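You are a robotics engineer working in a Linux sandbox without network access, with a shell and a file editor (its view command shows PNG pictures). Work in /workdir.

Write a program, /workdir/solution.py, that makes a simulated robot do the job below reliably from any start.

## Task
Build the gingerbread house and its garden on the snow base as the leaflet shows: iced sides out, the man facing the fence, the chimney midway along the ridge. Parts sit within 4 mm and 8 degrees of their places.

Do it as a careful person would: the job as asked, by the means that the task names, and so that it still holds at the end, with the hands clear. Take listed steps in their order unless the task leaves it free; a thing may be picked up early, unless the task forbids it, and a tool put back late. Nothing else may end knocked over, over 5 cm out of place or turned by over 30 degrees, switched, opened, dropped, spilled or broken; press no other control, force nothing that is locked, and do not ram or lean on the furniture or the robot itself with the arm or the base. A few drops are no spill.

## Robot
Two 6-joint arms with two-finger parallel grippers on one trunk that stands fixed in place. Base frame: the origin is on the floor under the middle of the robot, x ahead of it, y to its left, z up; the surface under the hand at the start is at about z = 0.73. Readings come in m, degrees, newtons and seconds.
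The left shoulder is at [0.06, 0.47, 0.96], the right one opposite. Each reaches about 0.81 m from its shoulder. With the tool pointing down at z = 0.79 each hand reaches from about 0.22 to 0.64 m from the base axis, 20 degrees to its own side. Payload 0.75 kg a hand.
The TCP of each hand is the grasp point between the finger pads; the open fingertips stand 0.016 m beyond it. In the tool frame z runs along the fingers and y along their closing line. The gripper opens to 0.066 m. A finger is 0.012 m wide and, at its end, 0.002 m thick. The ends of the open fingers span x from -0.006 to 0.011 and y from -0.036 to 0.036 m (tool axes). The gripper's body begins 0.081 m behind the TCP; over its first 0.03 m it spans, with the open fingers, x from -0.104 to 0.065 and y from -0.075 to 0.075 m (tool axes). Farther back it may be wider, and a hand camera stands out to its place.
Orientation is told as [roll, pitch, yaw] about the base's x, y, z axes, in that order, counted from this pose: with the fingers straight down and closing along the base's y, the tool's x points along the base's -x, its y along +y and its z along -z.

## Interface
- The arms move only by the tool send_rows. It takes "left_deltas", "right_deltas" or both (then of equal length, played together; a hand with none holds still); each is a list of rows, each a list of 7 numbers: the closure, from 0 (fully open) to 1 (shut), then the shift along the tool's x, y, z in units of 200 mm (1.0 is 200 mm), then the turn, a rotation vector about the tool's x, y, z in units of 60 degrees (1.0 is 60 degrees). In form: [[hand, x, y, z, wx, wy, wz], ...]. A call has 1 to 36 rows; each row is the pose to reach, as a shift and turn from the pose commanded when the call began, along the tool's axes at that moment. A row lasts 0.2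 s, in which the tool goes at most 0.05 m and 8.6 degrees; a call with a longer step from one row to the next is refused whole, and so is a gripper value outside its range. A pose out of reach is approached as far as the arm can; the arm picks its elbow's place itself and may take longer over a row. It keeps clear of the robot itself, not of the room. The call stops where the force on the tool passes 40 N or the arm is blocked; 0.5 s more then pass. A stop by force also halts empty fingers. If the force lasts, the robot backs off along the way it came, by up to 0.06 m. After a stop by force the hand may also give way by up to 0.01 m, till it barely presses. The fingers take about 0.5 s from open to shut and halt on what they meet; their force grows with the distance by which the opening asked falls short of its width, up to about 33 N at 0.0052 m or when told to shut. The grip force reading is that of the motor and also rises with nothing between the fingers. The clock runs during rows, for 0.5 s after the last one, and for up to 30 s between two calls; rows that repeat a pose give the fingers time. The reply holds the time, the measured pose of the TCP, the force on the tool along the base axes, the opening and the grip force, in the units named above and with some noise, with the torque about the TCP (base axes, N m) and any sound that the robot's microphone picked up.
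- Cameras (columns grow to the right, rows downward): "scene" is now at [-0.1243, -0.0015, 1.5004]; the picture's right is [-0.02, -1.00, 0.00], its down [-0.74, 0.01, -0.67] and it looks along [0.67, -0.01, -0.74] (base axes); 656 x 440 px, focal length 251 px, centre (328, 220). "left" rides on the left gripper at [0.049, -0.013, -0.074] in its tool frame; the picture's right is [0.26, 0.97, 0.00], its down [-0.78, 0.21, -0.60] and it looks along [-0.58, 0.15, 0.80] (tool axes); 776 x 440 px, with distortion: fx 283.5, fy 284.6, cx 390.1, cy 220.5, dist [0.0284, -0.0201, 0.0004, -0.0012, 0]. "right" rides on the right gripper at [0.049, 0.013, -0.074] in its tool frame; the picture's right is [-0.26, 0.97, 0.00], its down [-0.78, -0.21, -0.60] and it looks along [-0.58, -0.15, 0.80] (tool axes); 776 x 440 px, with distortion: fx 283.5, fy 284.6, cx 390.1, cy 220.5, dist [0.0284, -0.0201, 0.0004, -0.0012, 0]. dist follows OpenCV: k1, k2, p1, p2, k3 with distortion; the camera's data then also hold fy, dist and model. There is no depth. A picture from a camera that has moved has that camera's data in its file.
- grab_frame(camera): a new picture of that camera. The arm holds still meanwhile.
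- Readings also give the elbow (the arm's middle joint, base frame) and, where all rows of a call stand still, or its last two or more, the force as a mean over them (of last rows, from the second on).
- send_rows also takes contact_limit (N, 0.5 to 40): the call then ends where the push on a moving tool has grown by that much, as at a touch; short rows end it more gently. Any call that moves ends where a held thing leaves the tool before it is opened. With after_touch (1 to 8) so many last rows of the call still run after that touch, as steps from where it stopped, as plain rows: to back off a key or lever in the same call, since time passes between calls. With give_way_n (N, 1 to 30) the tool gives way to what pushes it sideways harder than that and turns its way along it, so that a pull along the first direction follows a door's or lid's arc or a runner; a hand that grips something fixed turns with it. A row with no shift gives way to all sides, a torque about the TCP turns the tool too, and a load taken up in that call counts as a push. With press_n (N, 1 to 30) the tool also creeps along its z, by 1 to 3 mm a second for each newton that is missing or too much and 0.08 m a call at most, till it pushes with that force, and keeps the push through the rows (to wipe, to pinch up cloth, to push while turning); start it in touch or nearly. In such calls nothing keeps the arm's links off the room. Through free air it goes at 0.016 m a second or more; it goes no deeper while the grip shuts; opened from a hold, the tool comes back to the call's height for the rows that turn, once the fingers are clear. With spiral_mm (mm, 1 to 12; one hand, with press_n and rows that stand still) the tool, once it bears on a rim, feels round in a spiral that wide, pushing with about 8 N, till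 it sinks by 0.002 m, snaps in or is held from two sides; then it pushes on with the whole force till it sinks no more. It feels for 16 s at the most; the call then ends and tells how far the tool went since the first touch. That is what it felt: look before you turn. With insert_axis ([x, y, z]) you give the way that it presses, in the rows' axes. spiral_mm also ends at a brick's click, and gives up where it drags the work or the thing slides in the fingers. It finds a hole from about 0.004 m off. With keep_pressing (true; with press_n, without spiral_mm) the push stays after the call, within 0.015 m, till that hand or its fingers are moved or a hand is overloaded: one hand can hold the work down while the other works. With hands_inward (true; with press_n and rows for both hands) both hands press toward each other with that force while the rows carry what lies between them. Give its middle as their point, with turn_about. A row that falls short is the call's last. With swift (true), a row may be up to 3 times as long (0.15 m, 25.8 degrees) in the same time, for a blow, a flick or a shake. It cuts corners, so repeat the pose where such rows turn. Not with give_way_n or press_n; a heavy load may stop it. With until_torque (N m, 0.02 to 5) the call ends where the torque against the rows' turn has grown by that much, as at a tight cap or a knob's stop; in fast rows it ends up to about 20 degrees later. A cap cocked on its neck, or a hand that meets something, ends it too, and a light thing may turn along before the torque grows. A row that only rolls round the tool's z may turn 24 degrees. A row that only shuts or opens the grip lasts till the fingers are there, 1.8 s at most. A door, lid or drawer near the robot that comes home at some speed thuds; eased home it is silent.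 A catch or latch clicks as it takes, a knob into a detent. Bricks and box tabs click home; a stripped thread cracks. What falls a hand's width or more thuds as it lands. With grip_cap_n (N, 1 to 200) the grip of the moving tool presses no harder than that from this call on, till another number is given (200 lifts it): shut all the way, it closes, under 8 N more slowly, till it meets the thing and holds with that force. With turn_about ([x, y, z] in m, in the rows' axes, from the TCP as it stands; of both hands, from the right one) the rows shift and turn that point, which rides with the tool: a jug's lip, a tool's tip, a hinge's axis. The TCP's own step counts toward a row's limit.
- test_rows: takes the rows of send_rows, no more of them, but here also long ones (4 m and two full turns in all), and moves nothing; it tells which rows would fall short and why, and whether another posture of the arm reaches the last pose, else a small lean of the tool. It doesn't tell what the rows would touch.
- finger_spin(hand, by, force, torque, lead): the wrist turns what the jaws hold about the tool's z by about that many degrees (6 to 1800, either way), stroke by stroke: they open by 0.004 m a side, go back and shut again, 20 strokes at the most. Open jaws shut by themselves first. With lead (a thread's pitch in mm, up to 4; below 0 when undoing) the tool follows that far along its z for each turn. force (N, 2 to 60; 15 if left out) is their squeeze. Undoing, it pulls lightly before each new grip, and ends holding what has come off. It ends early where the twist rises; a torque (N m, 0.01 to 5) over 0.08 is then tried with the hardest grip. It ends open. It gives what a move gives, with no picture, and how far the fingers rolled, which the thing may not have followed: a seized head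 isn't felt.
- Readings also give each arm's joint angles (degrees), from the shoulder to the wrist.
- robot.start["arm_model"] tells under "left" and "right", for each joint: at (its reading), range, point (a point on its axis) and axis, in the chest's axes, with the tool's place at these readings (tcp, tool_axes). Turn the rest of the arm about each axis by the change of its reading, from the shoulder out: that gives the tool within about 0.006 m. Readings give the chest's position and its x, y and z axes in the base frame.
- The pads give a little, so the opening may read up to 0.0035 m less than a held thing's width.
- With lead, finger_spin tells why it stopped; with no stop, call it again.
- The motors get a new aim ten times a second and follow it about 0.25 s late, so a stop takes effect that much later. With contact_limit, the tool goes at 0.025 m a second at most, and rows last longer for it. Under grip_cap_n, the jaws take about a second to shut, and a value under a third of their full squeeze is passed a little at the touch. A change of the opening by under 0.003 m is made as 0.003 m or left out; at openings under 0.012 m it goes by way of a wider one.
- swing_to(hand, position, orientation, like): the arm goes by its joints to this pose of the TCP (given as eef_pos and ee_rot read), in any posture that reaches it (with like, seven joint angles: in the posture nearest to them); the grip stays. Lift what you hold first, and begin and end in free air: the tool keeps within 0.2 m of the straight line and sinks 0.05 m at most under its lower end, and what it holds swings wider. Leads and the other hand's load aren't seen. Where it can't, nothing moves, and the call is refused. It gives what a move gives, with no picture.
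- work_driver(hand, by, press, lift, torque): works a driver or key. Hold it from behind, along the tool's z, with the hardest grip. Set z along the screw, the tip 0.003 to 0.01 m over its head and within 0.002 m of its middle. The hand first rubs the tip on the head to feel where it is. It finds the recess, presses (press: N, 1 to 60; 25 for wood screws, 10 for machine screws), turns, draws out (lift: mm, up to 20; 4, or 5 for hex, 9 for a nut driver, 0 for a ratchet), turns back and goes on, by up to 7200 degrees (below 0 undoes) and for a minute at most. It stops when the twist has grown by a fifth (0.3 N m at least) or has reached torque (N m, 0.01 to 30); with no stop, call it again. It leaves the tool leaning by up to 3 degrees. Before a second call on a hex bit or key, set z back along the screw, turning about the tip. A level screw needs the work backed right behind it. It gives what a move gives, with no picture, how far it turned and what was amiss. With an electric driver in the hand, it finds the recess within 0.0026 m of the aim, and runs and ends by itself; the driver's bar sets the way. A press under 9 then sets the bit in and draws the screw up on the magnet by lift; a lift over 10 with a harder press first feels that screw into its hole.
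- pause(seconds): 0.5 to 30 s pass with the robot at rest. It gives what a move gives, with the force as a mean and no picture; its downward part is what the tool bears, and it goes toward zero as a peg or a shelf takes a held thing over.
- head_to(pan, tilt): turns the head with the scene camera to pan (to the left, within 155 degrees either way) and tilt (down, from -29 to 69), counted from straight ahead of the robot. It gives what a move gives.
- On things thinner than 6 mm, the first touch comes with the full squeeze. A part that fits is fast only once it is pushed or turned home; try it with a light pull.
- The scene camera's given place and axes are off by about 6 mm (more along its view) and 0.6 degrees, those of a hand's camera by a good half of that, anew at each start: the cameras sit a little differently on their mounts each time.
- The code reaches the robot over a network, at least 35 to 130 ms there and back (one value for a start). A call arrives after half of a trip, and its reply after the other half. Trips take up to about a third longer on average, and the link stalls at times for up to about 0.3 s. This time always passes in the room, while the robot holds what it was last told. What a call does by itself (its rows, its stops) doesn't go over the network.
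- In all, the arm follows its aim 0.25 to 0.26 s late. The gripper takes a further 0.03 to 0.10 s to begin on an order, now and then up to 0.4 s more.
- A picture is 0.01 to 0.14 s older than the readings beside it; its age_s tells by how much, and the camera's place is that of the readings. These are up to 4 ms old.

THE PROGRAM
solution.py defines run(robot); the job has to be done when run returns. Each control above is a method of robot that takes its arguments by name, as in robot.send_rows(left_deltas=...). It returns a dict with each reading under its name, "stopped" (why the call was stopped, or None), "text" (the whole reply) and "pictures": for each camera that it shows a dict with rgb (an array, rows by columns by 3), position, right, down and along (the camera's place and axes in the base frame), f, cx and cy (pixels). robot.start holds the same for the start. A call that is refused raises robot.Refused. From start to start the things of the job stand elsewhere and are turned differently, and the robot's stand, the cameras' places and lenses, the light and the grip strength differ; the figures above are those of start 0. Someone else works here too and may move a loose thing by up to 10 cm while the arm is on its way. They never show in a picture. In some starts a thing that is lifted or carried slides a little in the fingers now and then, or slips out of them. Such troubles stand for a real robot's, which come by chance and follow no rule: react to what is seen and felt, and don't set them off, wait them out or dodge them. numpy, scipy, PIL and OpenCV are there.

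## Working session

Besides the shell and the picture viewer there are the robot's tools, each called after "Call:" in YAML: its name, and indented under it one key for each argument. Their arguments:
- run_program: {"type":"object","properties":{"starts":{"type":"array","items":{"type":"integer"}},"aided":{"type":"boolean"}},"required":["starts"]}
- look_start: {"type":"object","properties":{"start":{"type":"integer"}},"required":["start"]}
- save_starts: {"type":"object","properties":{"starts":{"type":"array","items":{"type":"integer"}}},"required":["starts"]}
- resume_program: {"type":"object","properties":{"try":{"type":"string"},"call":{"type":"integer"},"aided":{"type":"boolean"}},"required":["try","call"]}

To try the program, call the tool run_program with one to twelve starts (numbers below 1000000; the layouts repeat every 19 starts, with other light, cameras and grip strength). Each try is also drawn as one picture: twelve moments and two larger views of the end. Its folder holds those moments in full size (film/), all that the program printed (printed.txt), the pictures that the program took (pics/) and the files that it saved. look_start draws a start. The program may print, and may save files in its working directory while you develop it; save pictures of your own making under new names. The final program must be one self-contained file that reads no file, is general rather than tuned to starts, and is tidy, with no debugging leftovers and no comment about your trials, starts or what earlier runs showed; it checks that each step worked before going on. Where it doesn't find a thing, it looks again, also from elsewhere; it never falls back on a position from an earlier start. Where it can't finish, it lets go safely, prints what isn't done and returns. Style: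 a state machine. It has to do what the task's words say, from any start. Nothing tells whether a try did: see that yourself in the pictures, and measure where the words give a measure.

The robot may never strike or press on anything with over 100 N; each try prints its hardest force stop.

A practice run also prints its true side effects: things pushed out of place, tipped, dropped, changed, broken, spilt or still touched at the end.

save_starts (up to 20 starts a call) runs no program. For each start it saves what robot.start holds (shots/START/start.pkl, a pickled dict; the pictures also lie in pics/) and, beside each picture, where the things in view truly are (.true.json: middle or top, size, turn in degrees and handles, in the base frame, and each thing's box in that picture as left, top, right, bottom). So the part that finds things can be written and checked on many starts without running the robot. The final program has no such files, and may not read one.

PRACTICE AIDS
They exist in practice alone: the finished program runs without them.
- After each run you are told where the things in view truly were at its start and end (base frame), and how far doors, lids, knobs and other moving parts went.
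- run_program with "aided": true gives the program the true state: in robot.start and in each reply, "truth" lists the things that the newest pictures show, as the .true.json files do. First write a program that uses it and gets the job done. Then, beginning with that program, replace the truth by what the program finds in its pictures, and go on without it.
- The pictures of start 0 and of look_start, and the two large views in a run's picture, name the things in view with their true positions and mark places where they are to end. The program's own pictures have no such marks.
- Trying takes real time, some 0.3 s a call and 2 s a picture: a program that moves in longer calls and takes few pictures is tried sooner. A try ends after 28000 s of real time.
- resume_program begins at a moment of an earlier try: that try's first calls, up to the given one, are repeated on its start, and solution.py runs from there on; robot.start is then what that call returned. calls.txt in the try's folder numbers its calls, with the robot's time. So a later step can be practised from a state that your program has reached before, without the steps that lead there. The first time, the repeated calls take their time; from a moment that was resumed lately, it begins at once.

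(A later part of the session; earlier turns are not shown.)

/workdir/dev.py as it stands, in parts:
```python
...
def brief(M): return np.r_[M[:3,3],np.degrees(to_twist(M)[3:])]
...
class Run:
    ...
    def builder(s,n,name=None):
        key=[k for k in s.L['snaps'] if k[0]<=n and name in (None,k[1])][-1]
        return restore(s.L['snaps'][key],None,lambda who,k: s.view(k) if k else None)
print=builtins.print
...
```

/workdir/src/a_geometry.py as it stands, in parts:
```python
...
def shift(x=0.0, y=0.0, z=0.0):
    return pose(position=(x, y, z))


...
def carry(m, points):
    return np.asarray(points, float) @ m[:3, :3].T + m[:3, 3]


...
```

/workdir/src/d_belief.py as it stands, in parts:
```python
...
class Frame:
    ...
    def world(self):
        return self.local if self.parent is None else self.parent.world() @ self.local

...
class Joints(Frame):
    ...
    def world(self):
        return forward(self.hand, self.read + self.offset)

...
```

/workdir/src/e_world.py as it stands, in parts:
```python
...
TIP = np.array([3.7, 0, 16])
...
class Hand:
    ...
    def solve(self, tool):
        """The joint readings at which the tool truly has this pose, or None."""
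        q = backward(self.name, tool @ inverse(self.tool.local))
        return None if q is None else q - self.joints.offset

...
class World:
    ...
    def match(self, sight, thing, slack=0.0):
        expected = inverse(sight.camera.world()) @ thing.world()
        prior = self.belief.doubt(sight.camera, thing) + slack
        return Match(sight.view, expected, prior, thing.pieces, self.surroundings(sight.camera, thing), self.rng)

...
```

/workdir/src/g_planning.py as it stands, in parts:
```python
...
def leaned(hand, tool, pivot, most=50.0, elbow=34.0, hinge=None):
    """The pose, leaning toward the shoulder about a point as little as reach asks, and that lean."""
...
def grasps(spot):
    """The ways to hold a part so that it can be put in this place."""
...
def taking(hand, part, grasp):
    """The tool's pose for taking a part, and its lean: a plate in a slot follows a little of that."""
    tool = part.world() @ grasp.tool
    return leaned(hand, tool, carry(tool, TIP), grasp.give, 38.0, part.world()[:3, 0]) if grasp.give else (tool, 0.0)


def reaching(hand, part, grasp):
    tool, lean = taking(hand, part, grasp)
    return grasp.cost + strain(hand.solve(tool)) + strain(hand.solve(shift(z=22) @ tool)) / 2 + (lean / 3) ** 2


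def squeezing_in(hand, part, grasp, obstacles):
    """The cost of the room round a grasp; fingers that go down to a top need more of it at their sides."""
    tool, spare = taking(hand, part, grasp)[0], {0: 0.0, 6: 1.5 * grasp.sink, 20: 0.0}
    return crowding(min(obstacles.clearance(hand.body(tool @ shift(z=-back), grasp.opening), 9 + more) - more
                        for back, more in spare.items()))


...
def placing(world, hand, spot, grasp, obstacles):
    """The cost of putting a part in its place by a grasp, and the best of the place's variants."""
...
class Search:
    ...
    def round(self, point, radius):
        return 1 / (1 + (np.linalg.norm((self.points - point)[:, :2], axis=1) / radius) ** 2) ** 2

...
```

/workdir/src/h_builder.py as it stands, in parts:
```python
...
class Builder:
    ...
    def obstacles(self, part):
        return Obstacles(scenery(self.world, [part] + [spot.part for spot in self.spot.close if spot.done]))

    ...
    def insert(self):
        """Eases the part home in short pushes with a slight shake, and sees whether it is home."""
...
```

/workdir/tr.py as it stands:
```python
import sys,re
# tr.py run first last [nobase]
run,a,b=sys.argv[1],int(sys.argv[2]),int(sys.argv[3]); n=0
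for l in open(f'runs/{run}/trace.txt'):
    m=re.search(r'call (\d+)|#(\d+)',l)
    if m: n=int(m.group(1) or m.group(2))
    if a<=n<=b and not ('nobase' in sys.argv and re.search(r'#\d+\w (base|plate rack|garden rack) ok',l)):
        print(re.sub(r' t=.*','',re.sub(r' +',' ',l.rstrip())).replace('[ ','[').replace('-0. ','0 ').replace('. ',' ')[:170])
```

```bash
cd /workdir && cat > tmp/a.py <<'E'
import sys; sys.path.insert(0,'/workdir')
from dev import *
np.set_printoptions(precision=1,suppress=True,linewidth=200)
R=Run('048_start118')
b=R.builder(151,'choose'); w=b.world; h=w.hands['left']
spot=b.spots[3]; b.spot=spot
part=[p for p in w.parts if p.name=='front gable'][0]; ob=b.obstacles(part)
print(brief(part.world()),np.degrees(h.joints.offset),brief(w.base.world()))
for k,g in enumerate(grasps(spot)):
    tool,lean=taking(h,part,g); q=h.solve(tool); q2=h.solve(shift(z=22)@tool)
    need=leaned(h,part.world()@g.tool,carry(part.world()@g.tool,TIP),40,38.0,part.world()[:3,0])[1]
    if k%2==0: print(k,'lean %.0f need %.0f'%(lean,need),None if q is None else np.degrees(q),None if q2 is None else np.degrees(q2[2]).round(),'reach %.1f sq %.1f place %.1f'%(reaching(h,part,g),squeezing_in(h,part,g,ob),placing(w,h,spot,g,ob)[0]))
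E
python3 tmp/a.py; grep -A12 "APPROACH \[front gable" runs/044_start4/trace.txt | cut -c1-140 | head -16; grep -B1 "APPROACH \[front gable" runs/044_start[14]/trace.txt runs/045_start9[68]/trace.txt | grep grasp
```

```text
[691.1 322.2 737.5  68.9 -70.  -69.9] [-1.9  1.  -1.5  2.8 -3.8 -1.8] [458.5 102.5 753.3  -0.    0.3 -91.9]
0 lean 10 need 16 [  1.3  70.6  21.4 -43.3  84.9 -80.5] 16.0 reach inf sq 0.0 place 0.2
2 lean 10 need 15 [ -1.6  66.7  25.1 -32.8  82.5 -84.8] 20.0 reach inf sq 0.0 place 0.3
4 lean 10 need 15 [ -4.8  66.4  22.7 -21.9  83.5 -90.9] None reach inf sq 0.0 place 0.3
6 lean 10 need 15 None None reach inf sq 0.0 place 0.4
8 lean 10 need 17 None None reach inf sq 0.0 place 0.4
10 lean 10 need 20 None None reach inf sq 0.0 place 0.5
12 lean 10 need 25 None None reach inf sq 0.0 place inf
14 lean 10 need 31 None None reach inf sq 0.0 place inf
16 lean 10 need 40 None None reach inf sq 0.0 place inf
18 lean 10 need 38 None None reach inf sq 0.0 place inf
20 lean 10 need 29 None None reach inf sq 0.0 place inf
22 lean 10 need 23 None None reach inf sq 0.0 place 2.3
24 lean 10 need 19 None None reach inf sq 0.0 place 0.1
26 lean 10 need 17 None None reach inf sq 0.0 place 0.1
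28 lean 10 need 15 None None reach inf sq 0.0 place 0.1
30 lean 10 need 14 [ -3.7  69.8  16.6 -27.3  86.6  90. ] None reach inf sq 0.0 place 0.1
32 lean 10 need 15 [ -0.5  71.   17.6 -38.   86.3  95.2] None reach inf sq 0.0 place 0.2
APPROACH [front gable] call 197 t=397 real=482 cpu=56
      plate rack ok | #200l e52 q0.90 s169 z2.6 d3.1/0.5
      front gable ok | #200l e18 q0.73 s32 z0.7 d0.5/0.2
      plate rack ok | #202l e41 q0.80 s158 z1.0 d2.1/0.1
      front gable ok | #202l e26 q0.78 s37 z0.5 d0.3/0.1
GRIP [front gable] call 202 t=407 real=490 cpu=57
      front gable ok | #208l e13 q0.65 s39 z1.5 d2.2/1.0
    held [ 3.7 -0.1 -6.8  0.7 -0.2  0.2] 6.3
STEER [front gable] call 208 t=416 real=504 cpu=57
BRING [front gable] call 208 t=416 real=504 cpu=57
POST [front gable] call 210 t=423 real=514 cpu=58
      base ok | #212l e38 q0.84 s81 z1.7 d2.4/0.4 | #213r e52 q0.88 s148 z1.5 d0.8/0.4
      wall ok | #212l e3 q1.00 s2 z0.3 d0.1/0.2 | #213r e16 q0.87 s15 z0.9 d0.1/0.3
runs/044_start1/trace.txt-    grasp left [  -3.4  108.1   -0.   -25.1  113.4 -113.4] 0.6 final [665.5 335.5 796.1]
runs/044_start4/trace.txt-    grasp left [ -8.9 105.8  -0.   89.   15.7  15.7] 1.0 final [682.1 322.6 794.1]
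runs/045_start96/trace.txt-    grasp left [  -4.8  107.7   -0.   -29.6  110.4 -110.4] 0.9 final [667.4 334.4 796.7]
runs/045_start98/trace.txt-    grasp left [  -3.4  108.1   -0.   -25.1  113.4 -113.4] 0.6 final [681.  317.7 800.5]
```

```bash
cd /workdir && python3 tr.py 048_start130 178 335 nobase | grep -v "seat #\|nudge\|mat ok\|rack \|block " | cut -c1-150 | head -120
```

```text
CHOOSE [front gable] call 178
 grasp left [2 90.3 0 89 -15.7 -15.7] 0.4 final [466.3 332.1 785.7]
APPROACH [left roof panel] call 178
 roof ok | #180l e33 q0.94 s39 z1.6 d0.4/1.1
 roof ok | #182l e35 q0.95 s35 z0.3 d0.1/0.1
GRIP [left roof panel] call 182
 roof ok | #187l e31 q0.92 s28 z0.5 d0.4/0.6
 held [0 0.1 1.2 -0.5 0.5 0.2] 6.0
STEER [left roof panel] call 187
BRING [left roof panel] call 187
POST [left roof panel] call 190
 base ok | #191l e18 q0.80 s28 z2.1 d2.5/0.2
 back gable ok | #191l e24 q0.80 s50 z3.4 d1.6/0.3
 front gable NO | #191l e-13 q0.08 s20 z0.3 d0.2/0.1
 roof ok | #191l e32 q1.00 s32 z2.7 d0.5/0.8
 held [0.1 -0.1 1.4 0 -0.1 0.1] 6.0
SET_DOWN [left roof panel] call 192
BEGIN_SEARCH [left roof panel] call 196
 base ok | #198s e31 q0.76 s64 z1.4 d1.2/0.1
SCAN [left roof panel] call 198
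 base ok | #201l e42 q0.91 s72 z2.7 d3.6/1.0
 mat NO | #201l e-8 q0.27 s45 z0.1 d0.1/0.0
EXAMINE [left roof panel] call 201
 base ok | #203l e30 q0.87 s37 z0.6 d0.9/0.1
 base ok | #205l e36 q0.90 s52 z1.2 d1.5/0.2
 berths [-79, -27, -12]
 identify roof near [358.5 348.1 761.5] e-13 [461.2 73.8 843.2] [-0.5 -7 7.1] true [512 335 784.] -90.0 0
SCAN [left roof panel] call 205
 base ok | #207l e38 q0.84 s73 z0.7 d0.5/0.3
SCAN [left roof panel] call 207
 base ok | #209l e41 q0.85 s82 z1.0 d0.5/0.3
SCAN [left roof panel] call 209
 base ok | #211l e47 q0.96 s70 z1.0 d1.7/0.3
SCAN [left roof panel] call 211
 base ok | #213l e48 q0.83 s187 z1.0 d1.4/0.3
EXAMINE [left roof panel] call 213
 base ok | #215l e43 q0.81 s149 z0.7 d0.8/0.1
 base ok | #217l e44 q0.83 s132 z1.0 d0.9/0.3
 berths [-32, -81, -64]
 identify roof near [457.6 103.2 762.8] e-33 [466.1 332 785.8] [-10 0 -0.] true [512 335 784.] -90.0 0
SCAN [left roof panel] call 217
CHOOSE [left roof panel] call 217
BEGIN_SEARCH [front gable] call 217
 base ok | #219s e26 q0.78 s61 z3.5 d3.9/0.5
SCAN [front gable] call 219
 base ok | #221l e47 q0.82 s192 z0.8 d0.5/0.2
EXAMINE [front gable] call 221
 base ok | #223l e48 q0.85 s145 z0.5 d0.3/0.1
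 base ok | #225l e46 q0.85 s132 z1.2 d1.2/0.3
 berths [-24, 71]
 identify front gable near [446.8 109.2 765.9] e70 [422.8 110.5 815.3] [-10 0.6 -0.1] true [418 113 813.] -93.0 0
INSPECT [front gable] call 225
 base ok | #226l e55 q0.92 s125 z1.5 d0.4/0.1
 wall ok | #226l e6 q1.00 s4 z0.6 d0.1/0.2
 wall ok | #226l e7 q0.96 s5 z0.6 d0.2/0.1
 front gable ok | #226l e50 q0.92 s125 z0.4 d0.8/0.4
 RESULT front gable True jams 0 [1 0.3] [0 0.8 -0.7] true [0.3 0 0 0 0 ]
CHOOSE [front gable] call 227
BEGIN_SEARCH [left roof panel] call 227
 base ok | #229s e27 q0.76 s61 z2.9 d3.3/0.4
SCAN [left roof panel] call 229
 base ok | #231l e32 q0.79 s67 z0.6 d1.1/0.2
EXAMINE [left roof panel] call 231
 base ok | #233l e38 q0.92 s54 z1.2 d1.2/0.3
 base ok | #235l e36 q0.96 s40 z0.7 d0.8/0.1
 berths [-76, -62, -17]
 identify roof near [357.4 351.2 762 ] e54 [324.9 355.7 755.3] [3.1 0.1 -9.5] true [312 358 749.] 168.0 93
CHOOSE [left roof panel] call 235
 grasp left [52.7 51.4 -14.4 12.5 3.1 -89.1] 3.3 [324.9 355.7 755.3]
APPROACH [left roof panel] call 235
 mat NO | #237l e0 q0.00 s5 z0.0 d0.0/0.0
 roof ok | #237l e23 q0.75 s66 z2.9 d8.3/1.9
 roof ok | #239l e15 q0.61 s70 z2.6 d1.7/0.6
GRIP [left roof panel] call 239
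 STOP 245 stopped in row 4 (left hand): the held thing left the tool; the commanded pose is now the measured one
NOTE_DROP [left roof panel] call 245
CHOOSE [left roof panel] call 246
BEGIN_SEARCH [left roof panel] call 246
 base ok | #248s e28 q0.79 s61 z3.2 d3.5/0.4
SCAN [left roof panel] call 248
 base ok | #251l e50 q0.88 s135 z0.9 d0.8/0.2
EXAMINE [left roof panel] call 251
 base ok | #253l e39 q0.87 s66 z1.3 d1.3/0.4
 base ok | #255l e18 q0.78 s24 z0.5 d0.9/0.2
 berths [-60, 0, 0]
 identify roof near [347.4 350.1 757.7] e61 [316.9 354.7 751.7] [2.1 1 -9.7] true [309 358 749.] 170.0 92
CHOOSE [left roof panel] call 255
 grasp left [52.7 51.4 -14.4 12.5 3.1 -89.1] 3.3 [316.9 354.7 751.7]
APPROACH [left roof panel] call 255
 roof ok | #257l e16 q0.66 s65 z2.1 d3.3/7.3
 roof ok | #259l e13 q0.59 s74 z2.3 d1.8/0.9
GRIP [left roof panel] call 259
 roof ok | #264l e30 q0.83 s72 z2.1 d3.1/0.7
 held [-0.7 0.2 -0.2 0.6 -0.5 -0.1] 12.6
STEER [left roof panel] call 264
HAND_OVER [left roof panel] call 264
 grasp right [0.6 90.4 0 89.4 -11.8 -11.8] 0.2 final [362.6 84.3 904 ]
APPROACH [left roof panel] call 265
 roof ok | #267r e21 q0.87 s36 z3.5 d2.6/2.1 | #268l e38 q0.93 s45 z1.3 d0.2/0.3
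 roof ok | #270r e27 q0.81 s39 z1.0 d0.7/0.2 | #271l e37 q0.91 s46 z0.7 d0.2/0.2
GRIP [left roof panel] call 271
 roof ok | #277r e16 q0.78 s21 z2.1 d0.6/1.2 | #278l e29 q0.87 s47 z2.2 d1.7/2.0
 held [0.3 0.3 -0.1 -0.6 -0.2 -1 ] 6.0
STEER [left roof panel] call 278
BRING [left roof panel] call 278
POST [left roof panel] call 281
 base ok | #284l e50 q1.00 s73 z1.2 d0.9/0.5 | #285r e15 q0.73 s31 z1.6 d2.3/0.1
 back gable ok | #284l e5 q0.91 s4 z0.8 d0.6/0.2 | #285r e18 q0.98 s13 z1.3 d0.7/0.3
 front gable NO | #284l e0 q0.49 s3 z1.1 d0.3/0.3 | #285r e-3 q0.46 s49 z3.9 d1.1/0.7
 roof NO | #284l e-29 q0.16 s212 z1.9 d1.5/0.4 | #285r e28 q0.95 s31 z2.9 d0.6/0.8
 roof ok | #284l e27 q0.89 s37 z1.1 d1.5/0.6 | #285r e29 q0.99 s30 z0.0 d0.0/0.0
 held [16.1 -0.2 55 -173.7 -0.3 46.8] 6.0
STEER [left roof panel] call 285
HAND_OVER [left roof panel] call 285
 grasp left [3.4 90.1 0 88.4 -19.6 -19.6] 0.6 final [391.8 93.8 922.6]
APPROACH [left roof panel] call 287
 roof ok | #289l e32 q1.00 s31 z1.5 d1.5/0.5 | #290r e35 q1.00 s31 z0.6 d0.1/0.1
 roof ok | #292l e39 q1.00 s39 z0.8 d0.4/0.2 | #293r e33 q1.00 s27 z0.2 d0.1/0.1
GRIP [left roof panel] call 293
 roof ok | #299l e34 q1.00 s33 z1.7 d1.0/0.7 | #300r e35 q1.00 s36 z0.8 d1.0/0.9
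```

```bash
cd /workdir && python3 tr.py 048_start130 300 450 nobase | grep -v "seat #\|nudge\|mat ok\|rack \|block \|wall " | cut -c1-130 | head -75; python3 show.py 048_start130 191,284,285,306 1 2 -
```

```text
STEER [left roof panel] call 300
BRING [left roof panel] call 300
POST [left roof panel] call 304
 base ok | #307l e23 q0.91 s25 z0.8 d0.9/0.3 | #308r e46 q0.90 s104 z1.5 d1.3/0.5
 back gable ok | #307l e29 q0.84 s41 z0.6 d0.4/0.1 | #308r e9 q0.82 s9 z1.6 d0.6/0.2
 front gable ok | #307l e20 q0.71 s39 z1.0 d0.5/0.3 | #308r e20 q0.91 s14 z1.6 d0.8/0.3
 roof ok | #307l e32 q1.00 s28 z1.6 d0.2/0.4 | #308r e23 q0.93 s21 z1.3 d0.6/0.5
 held [1.7 0 -0.4 -0.1 -0.4 0 ] 6.0
ALIGN [left roof panel] call 308
 base ok | #310l e24 q0.95 s20 z0.4 d0.1/0.1 | #311r e51 q0.89 s100 z1.1 d0.3/0.1
 back gable ok | #310l e29 q0.82 s42 z0.6 d0.2/0.1 | #311r e7 q0.76 s7 z0.3 d0.1/0.2
 front gable ok | #310l e22 q0.73 s39 z1.0 d0.3/0.2 | #311r e16 q0.83 s16 z0.9 d0.3/0.2
 roof ok | #310l e30 q0.94 s29 z0.7 d0.1/0.2 | #311r e21 q0.96 s17 z1.0 d0.3/0.0
 held [1.7 0 -0.3 -0.2 -0.4 0.1] 6.0
INSERT [left roof panel] call 318
 base ok | #322l e19 q0.99 s15 z0.4 d0.4/0.1 | #323r e49 q0.90 s98 z0.7 d0.4/0.1
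 back gable ok | #322l e24 q0.79 s56 z2.9 d1.4/0.6 | #323r e7 q0.75 s7 z0.6 d0.9/0.6
 front gable ok | #322l e18 q0.83 s30 z1.2 d3.5/2.3 | #323r e5 q0.59 s16 z1.6 d3.2/1.4
 roof ok | #322l e28 q0.96 s29 z1.0 d0.9/1.9 | #323r e19 q0.96 s16 z1.1 d0.8/2.0
 held [2.7 0 -0.7 1.1 -1.7 -0.9] 6.0
ALIGN [left roof panel] call 323
 base ok | #325l e21 q0.93 s20 z0.7 d0.4/0.1 | #326r e53 q0.92 s91 z0.5 d0.1/0.0
 back gable ok | #325l e33 q0.88 s41 z1.8 d0.5/0.4 | #326r e8 q0.83 s8 z0.6 d0.4/0.4
 front gable ok | #325l e17 q0.73 s38 z3.3 d1.2/1.1 | #326r e13 q0.73 s17 z1.1 d1.3/0.9
 roof ok | #325l e26 q0.93 s30 z2.8 d0.4/0.7 | #326r e20 q0.94 s17 z1.9 d0.9/1.1
 held [1.7 0.1 -0.3 0.4 -0.9 -0.8] 6.0
INSERT [left roof panel] call 333
 base ok | #338l e15 q1.00 s11 z0.3 d0.4/0.0 | #339r e49 q0.89 s97 z0.7 d0.3/0.0
 back gable ok | #338l e19 q0.76 s27 z0.7 d0.4/0.1 | #339r e9 q0.97 s6 z0.6 d0.3/0.1
 front gable ok | #338l e26 q0.86 s38 z2.3 d0.5/0.7 | #339r e13 q0.76 s16 z1.4 d0.1/0.7
 roof ok | #338l e21 q0.95 s16 z0.5 d0.2/0.0 | #339r e14 q1.00 s9 z1.4 d0.6/0.1
 held [1.7 0.1 0.1 0.5 -0.9 -0.7] 6.0
RELEASE [left roof panel] call 339
INSPECT [left roof panel] call 341
 base ok | #342l e22 q0.87 s28 z1.5 d1.0/0.3 | #343r e49 q0.87 s102 z0.4 d0.1/0.0
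 back gable ok | #342l e33 q0.80 s61 z1.2 d0.3/0.3 | #343r e8 q0.90 s6 z0.5 d0.1/0.2
 front gable ok | #342l e25 q0.77 s42 z1.2 d0.3/0.4 | #343r e13 q0.80 s15 z1.9 d0.8/0.4
 roof ok | #342l e20 q0.91 s25 z1.9 d2.3/1.5 | #343r e16 q1.00 s14 z2.6 d3.7/0.3
 RESULT left roof panel True jams 2 [2.6 0.3] [-1.6 0.9 -1.9] true [-2.3 2.1 -2.6 0 135 ]
CHOOSE [left roof panel] call 343
 grasp left [2.3 96.3 0 -5.4 124.7 -124.7] 0.0 final [517.6 331.9 786.7]
APPROACH [right roof panel] call 343
 roof ok | #346l e21 q0.78 s33 z1.2 d3.3/3.9
 roof ok | #348l e26 q0.82 s53 z1.3 d3.8/1.1
GRIP [right roof panel] call 348
 roof ok | #353l e27 q0.90 s38 z1.6 d1.7/2.4
 held [0.2 -0.3 2.1 2.3 -0.5 -0.4] 6.0
STEER [right roof panel] call 353
BRING [right roof panel] call 353
POST [right roof panel] call 355
 base ok | #358l e28 q0.84 s43 z0.6 d0.7/0.2 | #359r e54 q0.91 s136 z0.9 d0.3/0.2
 back gable ok | #358l e2 q0.47 s9 z0.3 d0.0/0.0 | #359r e3 q0.80 s3 z0.2 d0.1/0.0
 front gable ok | #358l e4 q0.52 s21 z2.1 d0.5/0.8 | #359r e8 q0.83 s7 z0.9 d0.3/0.2
 roof NO | #358l e-25 q0.17 s167 z0.9 d0.4/0.3 | #359r e3 q0.89 s3 z0.9 d0.4/0.2
 roof ok | #358l e13 q0.64 s38 z3.0 d6.1/4.2 | #359r e33 q0.75 s223 z3.2 d7.1/4.3
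 held [7 0 -0.4 -0.7 -3.4 0.3] 6.0
STEER [right roof panel] call 359
BRING [right roof panel] call 359
POST [right roof panel] call 361
 base ok | #362l e29 q0.83 s45 z1.2 d0.4/0.1 | #363r e61 q0.97 s127 z1.3 d0.4/0.1
 back gable ok | #362l e1 q0.42 s8 z0.3 d0.1/0.1 | #363r e4 q1.00 s2 z0.3 d0.1/0.1
 front gable ok | #362l e12 q0.68 s22 z0.7 d0.2/0.1 | #363r e8 q0.88 s6 z0.3 d0.2/0.2
 roof NO | #362l e-28 q0.17 s158 z2.8 d1.1/1.1 | #363r e4 q1.00 s3 z1.0 d0.5/0.1
 roof ok | #362l e18 q0.66 s38 z1.8 d0.3/0.2 | #363r e50 q0.80 s231 z1.6 d0.3/0.3
 held [6.9 0.1 -0.5 -0.6 -3.4 0.2] 6.0
ALIGN [right roof panel] call 363
 base ok | #365l e32 q0.86 s47 z1.5 d0.3/0.2 | #366r e63 q0.97 s134 z0.9 d0.2/0.1
 back gable ok | #365l e-0 q0.35 s4 z0.4 d0.3/0.1 | #366r e6 q1.00 s4 z0.4 d0.2/0.1
 front gable ok | #365l e6 q0.61 s12 z0.8 d0.2/0.2 | #366r e6 q0.70 s7 z0.5 d0.1/0.2
 roof NO | #365l e-26 q0.17 s178 z1.6 d0.7/0.2 | #366r e4 q0.96 s3 z0.9 d0.4/0.1
 roof ok | #365l e19 q0.71 s33 z1.8 d0.3/0.2 | #366r e47 q0.79 s205 z1.9 d0.4/0.2
 held [6.5 0 -0.9 -0.5 -3.3 0.1] 6.0
INSERT [right roof panel] call 368
 base ok | #371l e34 q0.93 s40 z1.7 d0.5/0.1 | #372r e60 q0.95 s125 z0.9 d0.4/0.1
 back gable ok | #371l e7 q0.90 s6 z0.6 d0.4/0.3 | #372r e7 q0.98 s5 z1.2 d0.6/0.4Traceback (most recent call last):
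  File "/workdir/show.py", line 8, in <module>
    f=files[n]; im=cv2.imread(f); scene='scene' in f
      ~~~~~^^^
KeyError: 306
```

View /workdir/tmp/m.png

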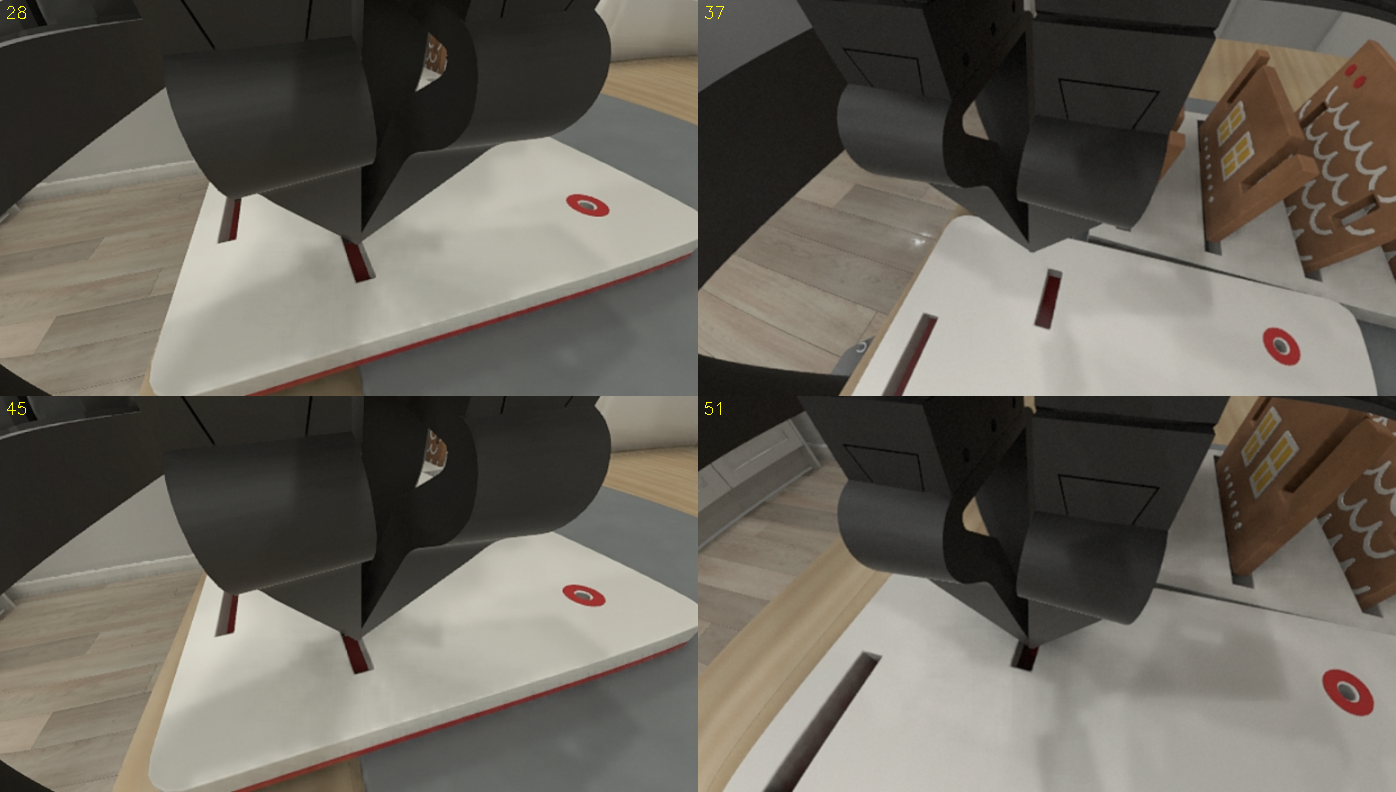

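```bash
cd /workdir && python3 show.py 048_start130 191,284,307,308 1 2 - && grep -n "def roof_shape" -A14 src/b_shapes.py && cat src/c_vision.py | sed -n '/^class Outline/,/^class Clues/p'
```

```text
254:def roof_shape():
255-    holes = [rectangle(x, 45, 8.4, 21.6) for x in (-40, 40)]
256-    marks = [(RED, disc(x, 76, 3.5, 10)) for x in (-48, -34, 34, 48)]
257-    for row in range(4):
258-        marks += [(WHITE, stroke(arc(x, 66 - 16 * row, 9, 180, 360), 2))
259-                  for x in (range(-45, 46, 18) if row % 2 else range(-36, 37, 18))]
260-    return plate(rectangle(0, 46, 116, 92), holes=holes, marks=marks)
261-
262-
263-def tree_shape(forked):
264-    tiers = [(28, 0), (28, 3), (17.5, 21), (21.5, 21), (11.5, 40), (15, 40)]
265-    marks = [(WHITE, disc(s * x, y, 2.2, 8)) for s in (-1, 1) for x, y in ((18, 7), (12, 27), (9, 45))]
266-    if forked:
267-        outline = mirrored(tab(14), tiers, [(8, 55), (6, 55), (4.2, 51), (4.2, 28)])
268-    else:
class Outline:
    """The edges of one thing that a view should show, with the colours on either side."""

    def __init__(self, view, place, pieces, others, limit=450):
        self.view = view
        found = [piece.edges(inverse(place)[:3, 3]) for piece in pieces]
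        self.points, self.tangents = (np.vstack(column) for column in zip(*found))
        seen = carry(place, self.points)
        pixels, _, length = self.project(place)
        self.keep((seen[:, 2] > 20) & (np.abs(seen[:, :2]).max(1) < 1.7 * seen[:, 2])
                  & view.inside(pixels) & (length > 0.15))
        stride = max(1, len(self.points) / limit / 2)
        self.keep(np.arange(0, len(self.points) - 0.5, stride).astype(int))
        pixels, normals, length = self.project(place)
        offsets = np.array([0, -0.9, 0.9, -2.6, 2.6])[:, None, None]
        rays = view.rays((pixels + offsets * normals).reshape(-1, 2))
        depth, colour, index = (a.reshape(5, -1) for a in cast(rays, [(place, pieces)] + others))
        contrast, own = TONES[colour[2]] - TONES[colour[1]], np.where(index[1] == 0, 0, 1)
        shown = (depth[0] > carry(place, self.points)[:, 2] - 1.0) & (index[1:3] == 0).any(0)
        strength = np.minimum(np.linalg.norm(contrast, axis=1) / 0.15, 1)
        shown &= (strength > 0.5) & ~((colour == BLACK) & (index > 0)).any(0)
        plain = (colour[1] == colour[3]) & (colour[2] == colour[4])
        self.keep(shown)
        self.contrast, self.side = contrast[shown], own[shown]
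        self.colour = colour[1 + own, np.arange(len(own))][shown]
        self.weight = (np.minimum(length * stride / 10, 1) * np.where(plain, 1, 0.35) * strength)[shown]
        roughness = ROUND_NOISE if isinstance(pieces[0], Ball) else SHARP_NOISE
        self.noise = np.hypot(EDGE_NOISE, roughness * view.focal[0] / carry(place, self.points)[:, 2])

    def keep(self, chosen):
        self.points, self.tangents = self.points[chosen], self.tangents[chosen]

    def project(self, place):
        pixels = self.view.pixels(carry(place, self.points))
        along = (self.view.pixels(carry(place, self.points + self.tangents * 0.01)) - pixels) * 100
        return pixels, unit(along) @ [[0, 1], [-1, 0]], np.linalg.norm(along, axis=1)

    def motion(self, place):
        """How each point's pixel moves with a twist of the thing."""
        steps = np.diag([0.01] * 3 + [1e-4] * 3)
        still = self.view.pixels(carry(place, self.points))
        return np.stack([(self.view.pixels(carry(place @ from_twist(step), self.points)) - still)
                         / step.sum() for step in steps], -1)

    def information(self, place):
        """What seeing all these edges would tell about the thing's twist."""
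        slope = np.einsum("pi,pij->pj", self.project(place)[1], self.motion(place))
        return (slope.T * self.weight / self.noise ** 2) @ slope

    def search(self, place, prior, rng):
        """The twist within the prior that best lays the edges on the picture's."""
        few = np.linspace(0, len(self.points) - 1, min(len(self.points), 160)).astype(int)
        pixels, normals, _ = (a[few] for a in self.project(place))
        motion, contrast, weight = self.motion(place)[few], self.contrast[few], self.weight[few]
        wanted = contrast / np.maximum((contrast ** 2).sum(1, keepdims=True), 0.05)
        wanted = (normals[:, :, None] * wanted[:, None]).reshape(-1, 6).astype(np.float32)
        root, flat = np.linalg.cholesky(prior), motion.reshape(-1, 6)
        sway = np.linalg.svd(flat @ root, compute_uv=False) / np.sqrt(len(few))
        if sway[0] < 0.8:
            return np.zeros(6)
        extent = np.linalg.norm(pixels.std(0))
        blurs = [b for b in (5, 3, 1.8) if b < min(sway[0] / 2.5, extent / 7)] + [1, 1]
        count = int(np.clip(60 * np.prod(np.maximum(sway / blurs[0], 1)), 400, 12000))
        guesses = np.r_[np.zeros((1, 6)), rng.normal(size=(count, 6)) * 1.2]
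        stiffness = (flat @ root).T @ (flat @ root) / len(few)
        for k, blur in enumerate(blurs + [0.6]):
            if k:
                jitter = np.linalg.cholesky(np.linalg.inv(2 * np.eye(6) + stiffness * 2.5 / blur ** 2))
                guesses = np.r_[guesses, np.repeat(guesses, 20, 0)
                                + rng.normal(size=(20 * len(guesses), 6)) @ jitter.T]
            moved = (guesses @ (flat @ root).T).reshape(len(guesses), -1, 2) + pixels
            cells = np.clip(np.rint(moved), 0, self.view.size - 1).astype(np.int32)
            slopes = self.view.slope(max(blur, 1))[cells[..., 1] * self.view.size[0] + cells[..., 0]]
            score = np.einsum("gpc,pc->gp", slopes, wanted).clip(-0.3, 0.8) @ weight / weight.sum()
            score -= 0.004 * (guesses ** 2).sum(1)
            guesses = guesses[np.argsort(-score)[:48 >> k // 2]]
        return root @ guesses[0]

    def measure(self, place, span):
        """How far along its normal each edge is seen, and whether it looks as it should."""
        pixels, normals, _ = self.project(place)
        steps = np.arange(-span - 2, span + 2.01, 0.5)
        profile = self.view.sample(pixels[:, None] + steps[:, None] * normals[:, None])
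        direction = unit(self.contrast)
        mix = direction @ TONE_MIX / (profile.mean(1) + LOG_OFFSET)
        level = np.einsum("psc,pc->ps", profile, mix)
        rise = (level[:, 4:] + level[:, 3:-1] - level[:, 1:-3] - level[:, :-4])[:, 1:-1]
        peaks = (rise[:, 1:-1] >= rise[:, :-2]) & (rise[:, 1:-1] > rise[:, 2:])
        favour = np.exp(-0.7 * (steps[4:-4] / span) ** 2)
        at, rows = (np.where(peaks, rise[:, 1:-1], 0) * favour).argmax(1), np.arange(len(pixels))
        before, top, after = (rise[rows, at + k] for k in range(3))
        offset = steps[at + 4] + 0.25 * (before - after) / np.minimum(before - 2 * top + after, -1e-6)
        sides = tone(np.stack([profile[rows, at + 1], profile[rows, at + 7]]))
        step = ((sides[1] - sides[0]) * direction).sum(1)
        tint = np.abs(sides[self.side, rows, 1] - TONES[self.colour, 1])
        good = (peaks[rows, at] & (step > np.clip(0.25 * np.linalg.norm(self.contrast, axis=1), 0.03, 0.2))
                & (tint < 0.3 + 0.5 * np.abs(TONES[self.colour, 1])) & self.view.inside(pixels, 2))
        return offset, normals, good


class Match:
    """The pose of a thing in a camera's frame, fitted to the picture's edges.

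    Its evidence is above zero where the picture speaks for the thing's being there, and below
    zero where it speaks against it.
    """

    def __init__(self, view, expected, prior, pieces, others, rng):
        self.place, self.prior, self.covariance = expected, prior, prior
        self.quality = self.evidence = self.surprise = 0.0
        self.outline = Outline(view, expected, pieces, others)
        self.expected_support = self.outline.weight.sum()
        if len(self.outline.points) < 8:
            return
        self.place = expected @ from_twist(self.outline.search(expected, prior, rng))
        stiffness = np.linalg.inv(prior)
        for spans in ((3.5, 2.5), (2, 1.5)):
            outline = self.outline = Outline(view, self.place, pieces, others)
            if len(outline.points) < 8:
                return
            for span in spans:
                offset, normals, good = outline.measure(self.place, span)
                slope = np.einsum("pi,pij->pj", normals, outline.motion(self.place))
                away, step = to_twist(inverse(expected) @ self.place), np.zeros(6)
                for scale in np.array([1, 0.6, 0.4, 0.3, 0.3]) * span:
                    miss = offset - slope @ step
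                    trust = 1 / (1 + miss ** 2 / (scale ** 2 + outline.noise ** 2)) ** 2
                    weight = outline.weight * good * trust / outline.noise ** 2
                    information = (slope.T * weight) @ slope + stiffness
                    step = np.linalg.solve(information, (slope.T * weight) @ offset - stiffness @ away)
                self.place = self.place @ from_twist(step)
        self.fitting = good & (np.abs(offset - slope @ step) < 0.5 + 1.2 * outline.noise)
        self.covariance, extent = np.linalg.inv(information), outline.weight.sum()
        self.quality = outline.weight @ self.fitting / extent
        self.surprise = np.sqrt((away + step) @ stiffness @ (away + step))
        freedom = np.linalg.slogdet(prior @ information)[1]
        self.evidence = 3 * extent / (1 + extent / 50) * (self.quality - 0.35) - self.surprise ** 2 / 2 - freedom / 4

    def settled(self):
        """Whether a wider search could not do better."""
        return self.expected_support < 3 or self.quality > 0.72 and self.surprise < 3


class Clues:
```

View /workdir/tmp/m.png

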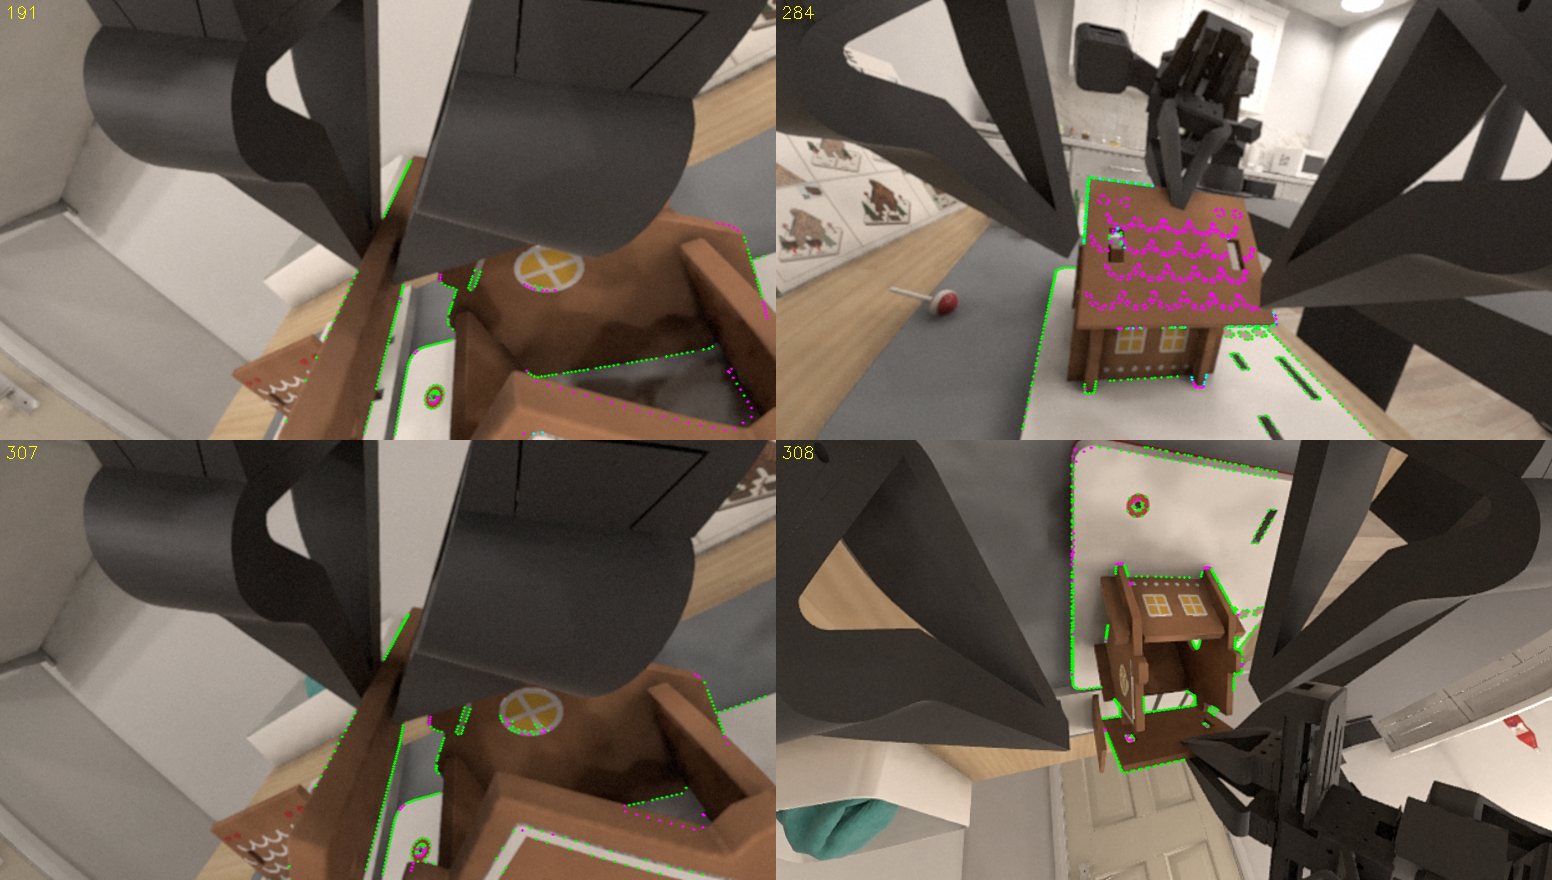

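```bash
cd /workdir && python3 tr.py 048_start130 424 560 nobase | grep "^[A-Z]\|identify\|berths\|RESULT\|roof NO" | cut -c1-130 | uniq -w 30 -c | head -50; cat > tmp/a.py <<'E'
import glob,re
rows=[]
for f in sorted(glob.glob('runs/04[4578]_start*/trace.txt')):
    state=''
    for l in open(f):
        if l[0].isupper(): state=l.split(' call')[0]
        m=re.match(r'\s+(.*?) NO (.*)',l)
        if m and state.startswith('POST') and m[1]!='base':
            es=[int(x) for x in re.findall(r' e(-?\d+)',l)]
            if sum(es)<-6 and '047' not in f: rows.append((sum(es),es,m[1],state[6:-1],f[5:-10].replace('_start',':')))
for r in sorted(rows): print(r)
E
python3 tmp/a.py | head -30
```

```text
      1 POST [chimney] call 425
      1  roof NO | #428l e-11 q0.30 s101 z2.5 d1.4/0.5 | #429r e-19 q0.25 s85 z3.5 d2.7/1.1
      1 SET_DOWN [chimney] call 429
      1 BEGIN_SEARCH [chimney] call 433
      1 SCAN [chimney] call 436
      1 EXAMINE [chimney] call 439
      1  berths [-64, 0]
      1  identify chimney near [546 -326.7 766.1] e71 [553.5 -329 778.3] [-9.5 -3.1 -0.3] true [552 -327 773.] -74.0 0
      1 CHOOSE [chimney] call 444
      1 BEGIN_SEARCH [left roof panel] call 444
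      1 SCAN [left roof panel] call 446
      1 EXAMINE [left roof panel] call 448
      1  berths [0, -21, -57]
      1  identify roof near [456.3 19.8 767.2] e0 [465.7 330 789.4] [-10 0 -0.1] true [425 52 839.] 50.0 135
      1 SCAN [left roof panel] call 453
      1 EXAMINE [left roof panel] call 456
      1  berths [0, 1, -55]
      1  identify roof near [438 93.8 771.4] e0 [517.7 329.9 790.1] [-10 0 -0.1] true [425 52 839.] 50.0 135
      1 SCAN [left roof panel] call 460
      1 EXAMINE [left roof panel] call 463
      1  berths [-20, -24, -45]
      1  identify roof near [404.2 75.6 764.1] e-20 [465.7 330 788.8] [-10 0 -0.1] true [425 52 839.] 50.0 135
      1 SCAN [left roof panel] call 468
      1 EXAMINE [left roof panel] call 470
      1  berths [0, -4, -20]
      1  identify roof near [429.6 48.2 844.5] e10 [424.1 39.5 821.6] [4.6 -6.4 -6.2] true [425 52 839.] 50.0 135
      1 SCAN [left roof panel] call 474
      1 EXAMINE [left roof panel] call 476
      1  berths [0, -3, -19]
      1  identify roof near [445.3 -146 762.2] e0 [465.7 330 785.6] [-10 0 -0.1] true [425 52 839.] 50.0 135
      1 SCAN [left roof panel] call 480
      1 CHOOSE [left roof panel] call 480
      1 BEGIN_SEARCH [left roof panel] call 480
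      4 SCAN [left roof panel] call 483
      1 SCAN [left roof panel] call 491
      1 EXAMINE [left roof panel] call 493
      1  berths [0, 0, -18]
      1  identify roof near [600.6 127.7 751.8] e0 [465.1 331.5 789.6] [-10 0 -0.1] true [425 52 839.] 50.0 135
      1 SCAN [left roof panel] call 497
      1 CHOOSE [left roof panel] call 497
      1 BEGIN_SEARCH [left roof panel] call 497
      1 SCAN [left roof panel] call 499
      1 EXAMINE [left roof panel] call 501
      1  berths [-66, -10, -4]
      1  identify roof near [517.8 331.7 787.6] e-4 [430.4 46.8 845.3] [-5.4 4.6 7 ] true [425 52 839.] 50.0 135
      3 SCAN [left roof panel] call 505
      1 EXAMINE [left roof panel] call 511
      1  berths [0, 1, -59]
      1  identify roof near [359.7 37.2 766.1] e1 [517.8 331.7 789.9] [-10 0 -0.1] true [425 52 839.] 50.0 135
      2 SCAN [left roof panel] call 516
(-30, [-11, -19], 'roof', 'chimney', '048:130')
(-24, [-28, 4], 'roof', 'right roof panel', '048:130')
(-22, [-25, 3], 'roof', 'right roof panel', '048:130')
(-13, [-13], 'front gable', 'left roof panel', '048:130')
(-12, [-11, -1], 'front gable', 'right roof panel', '048:126')
```

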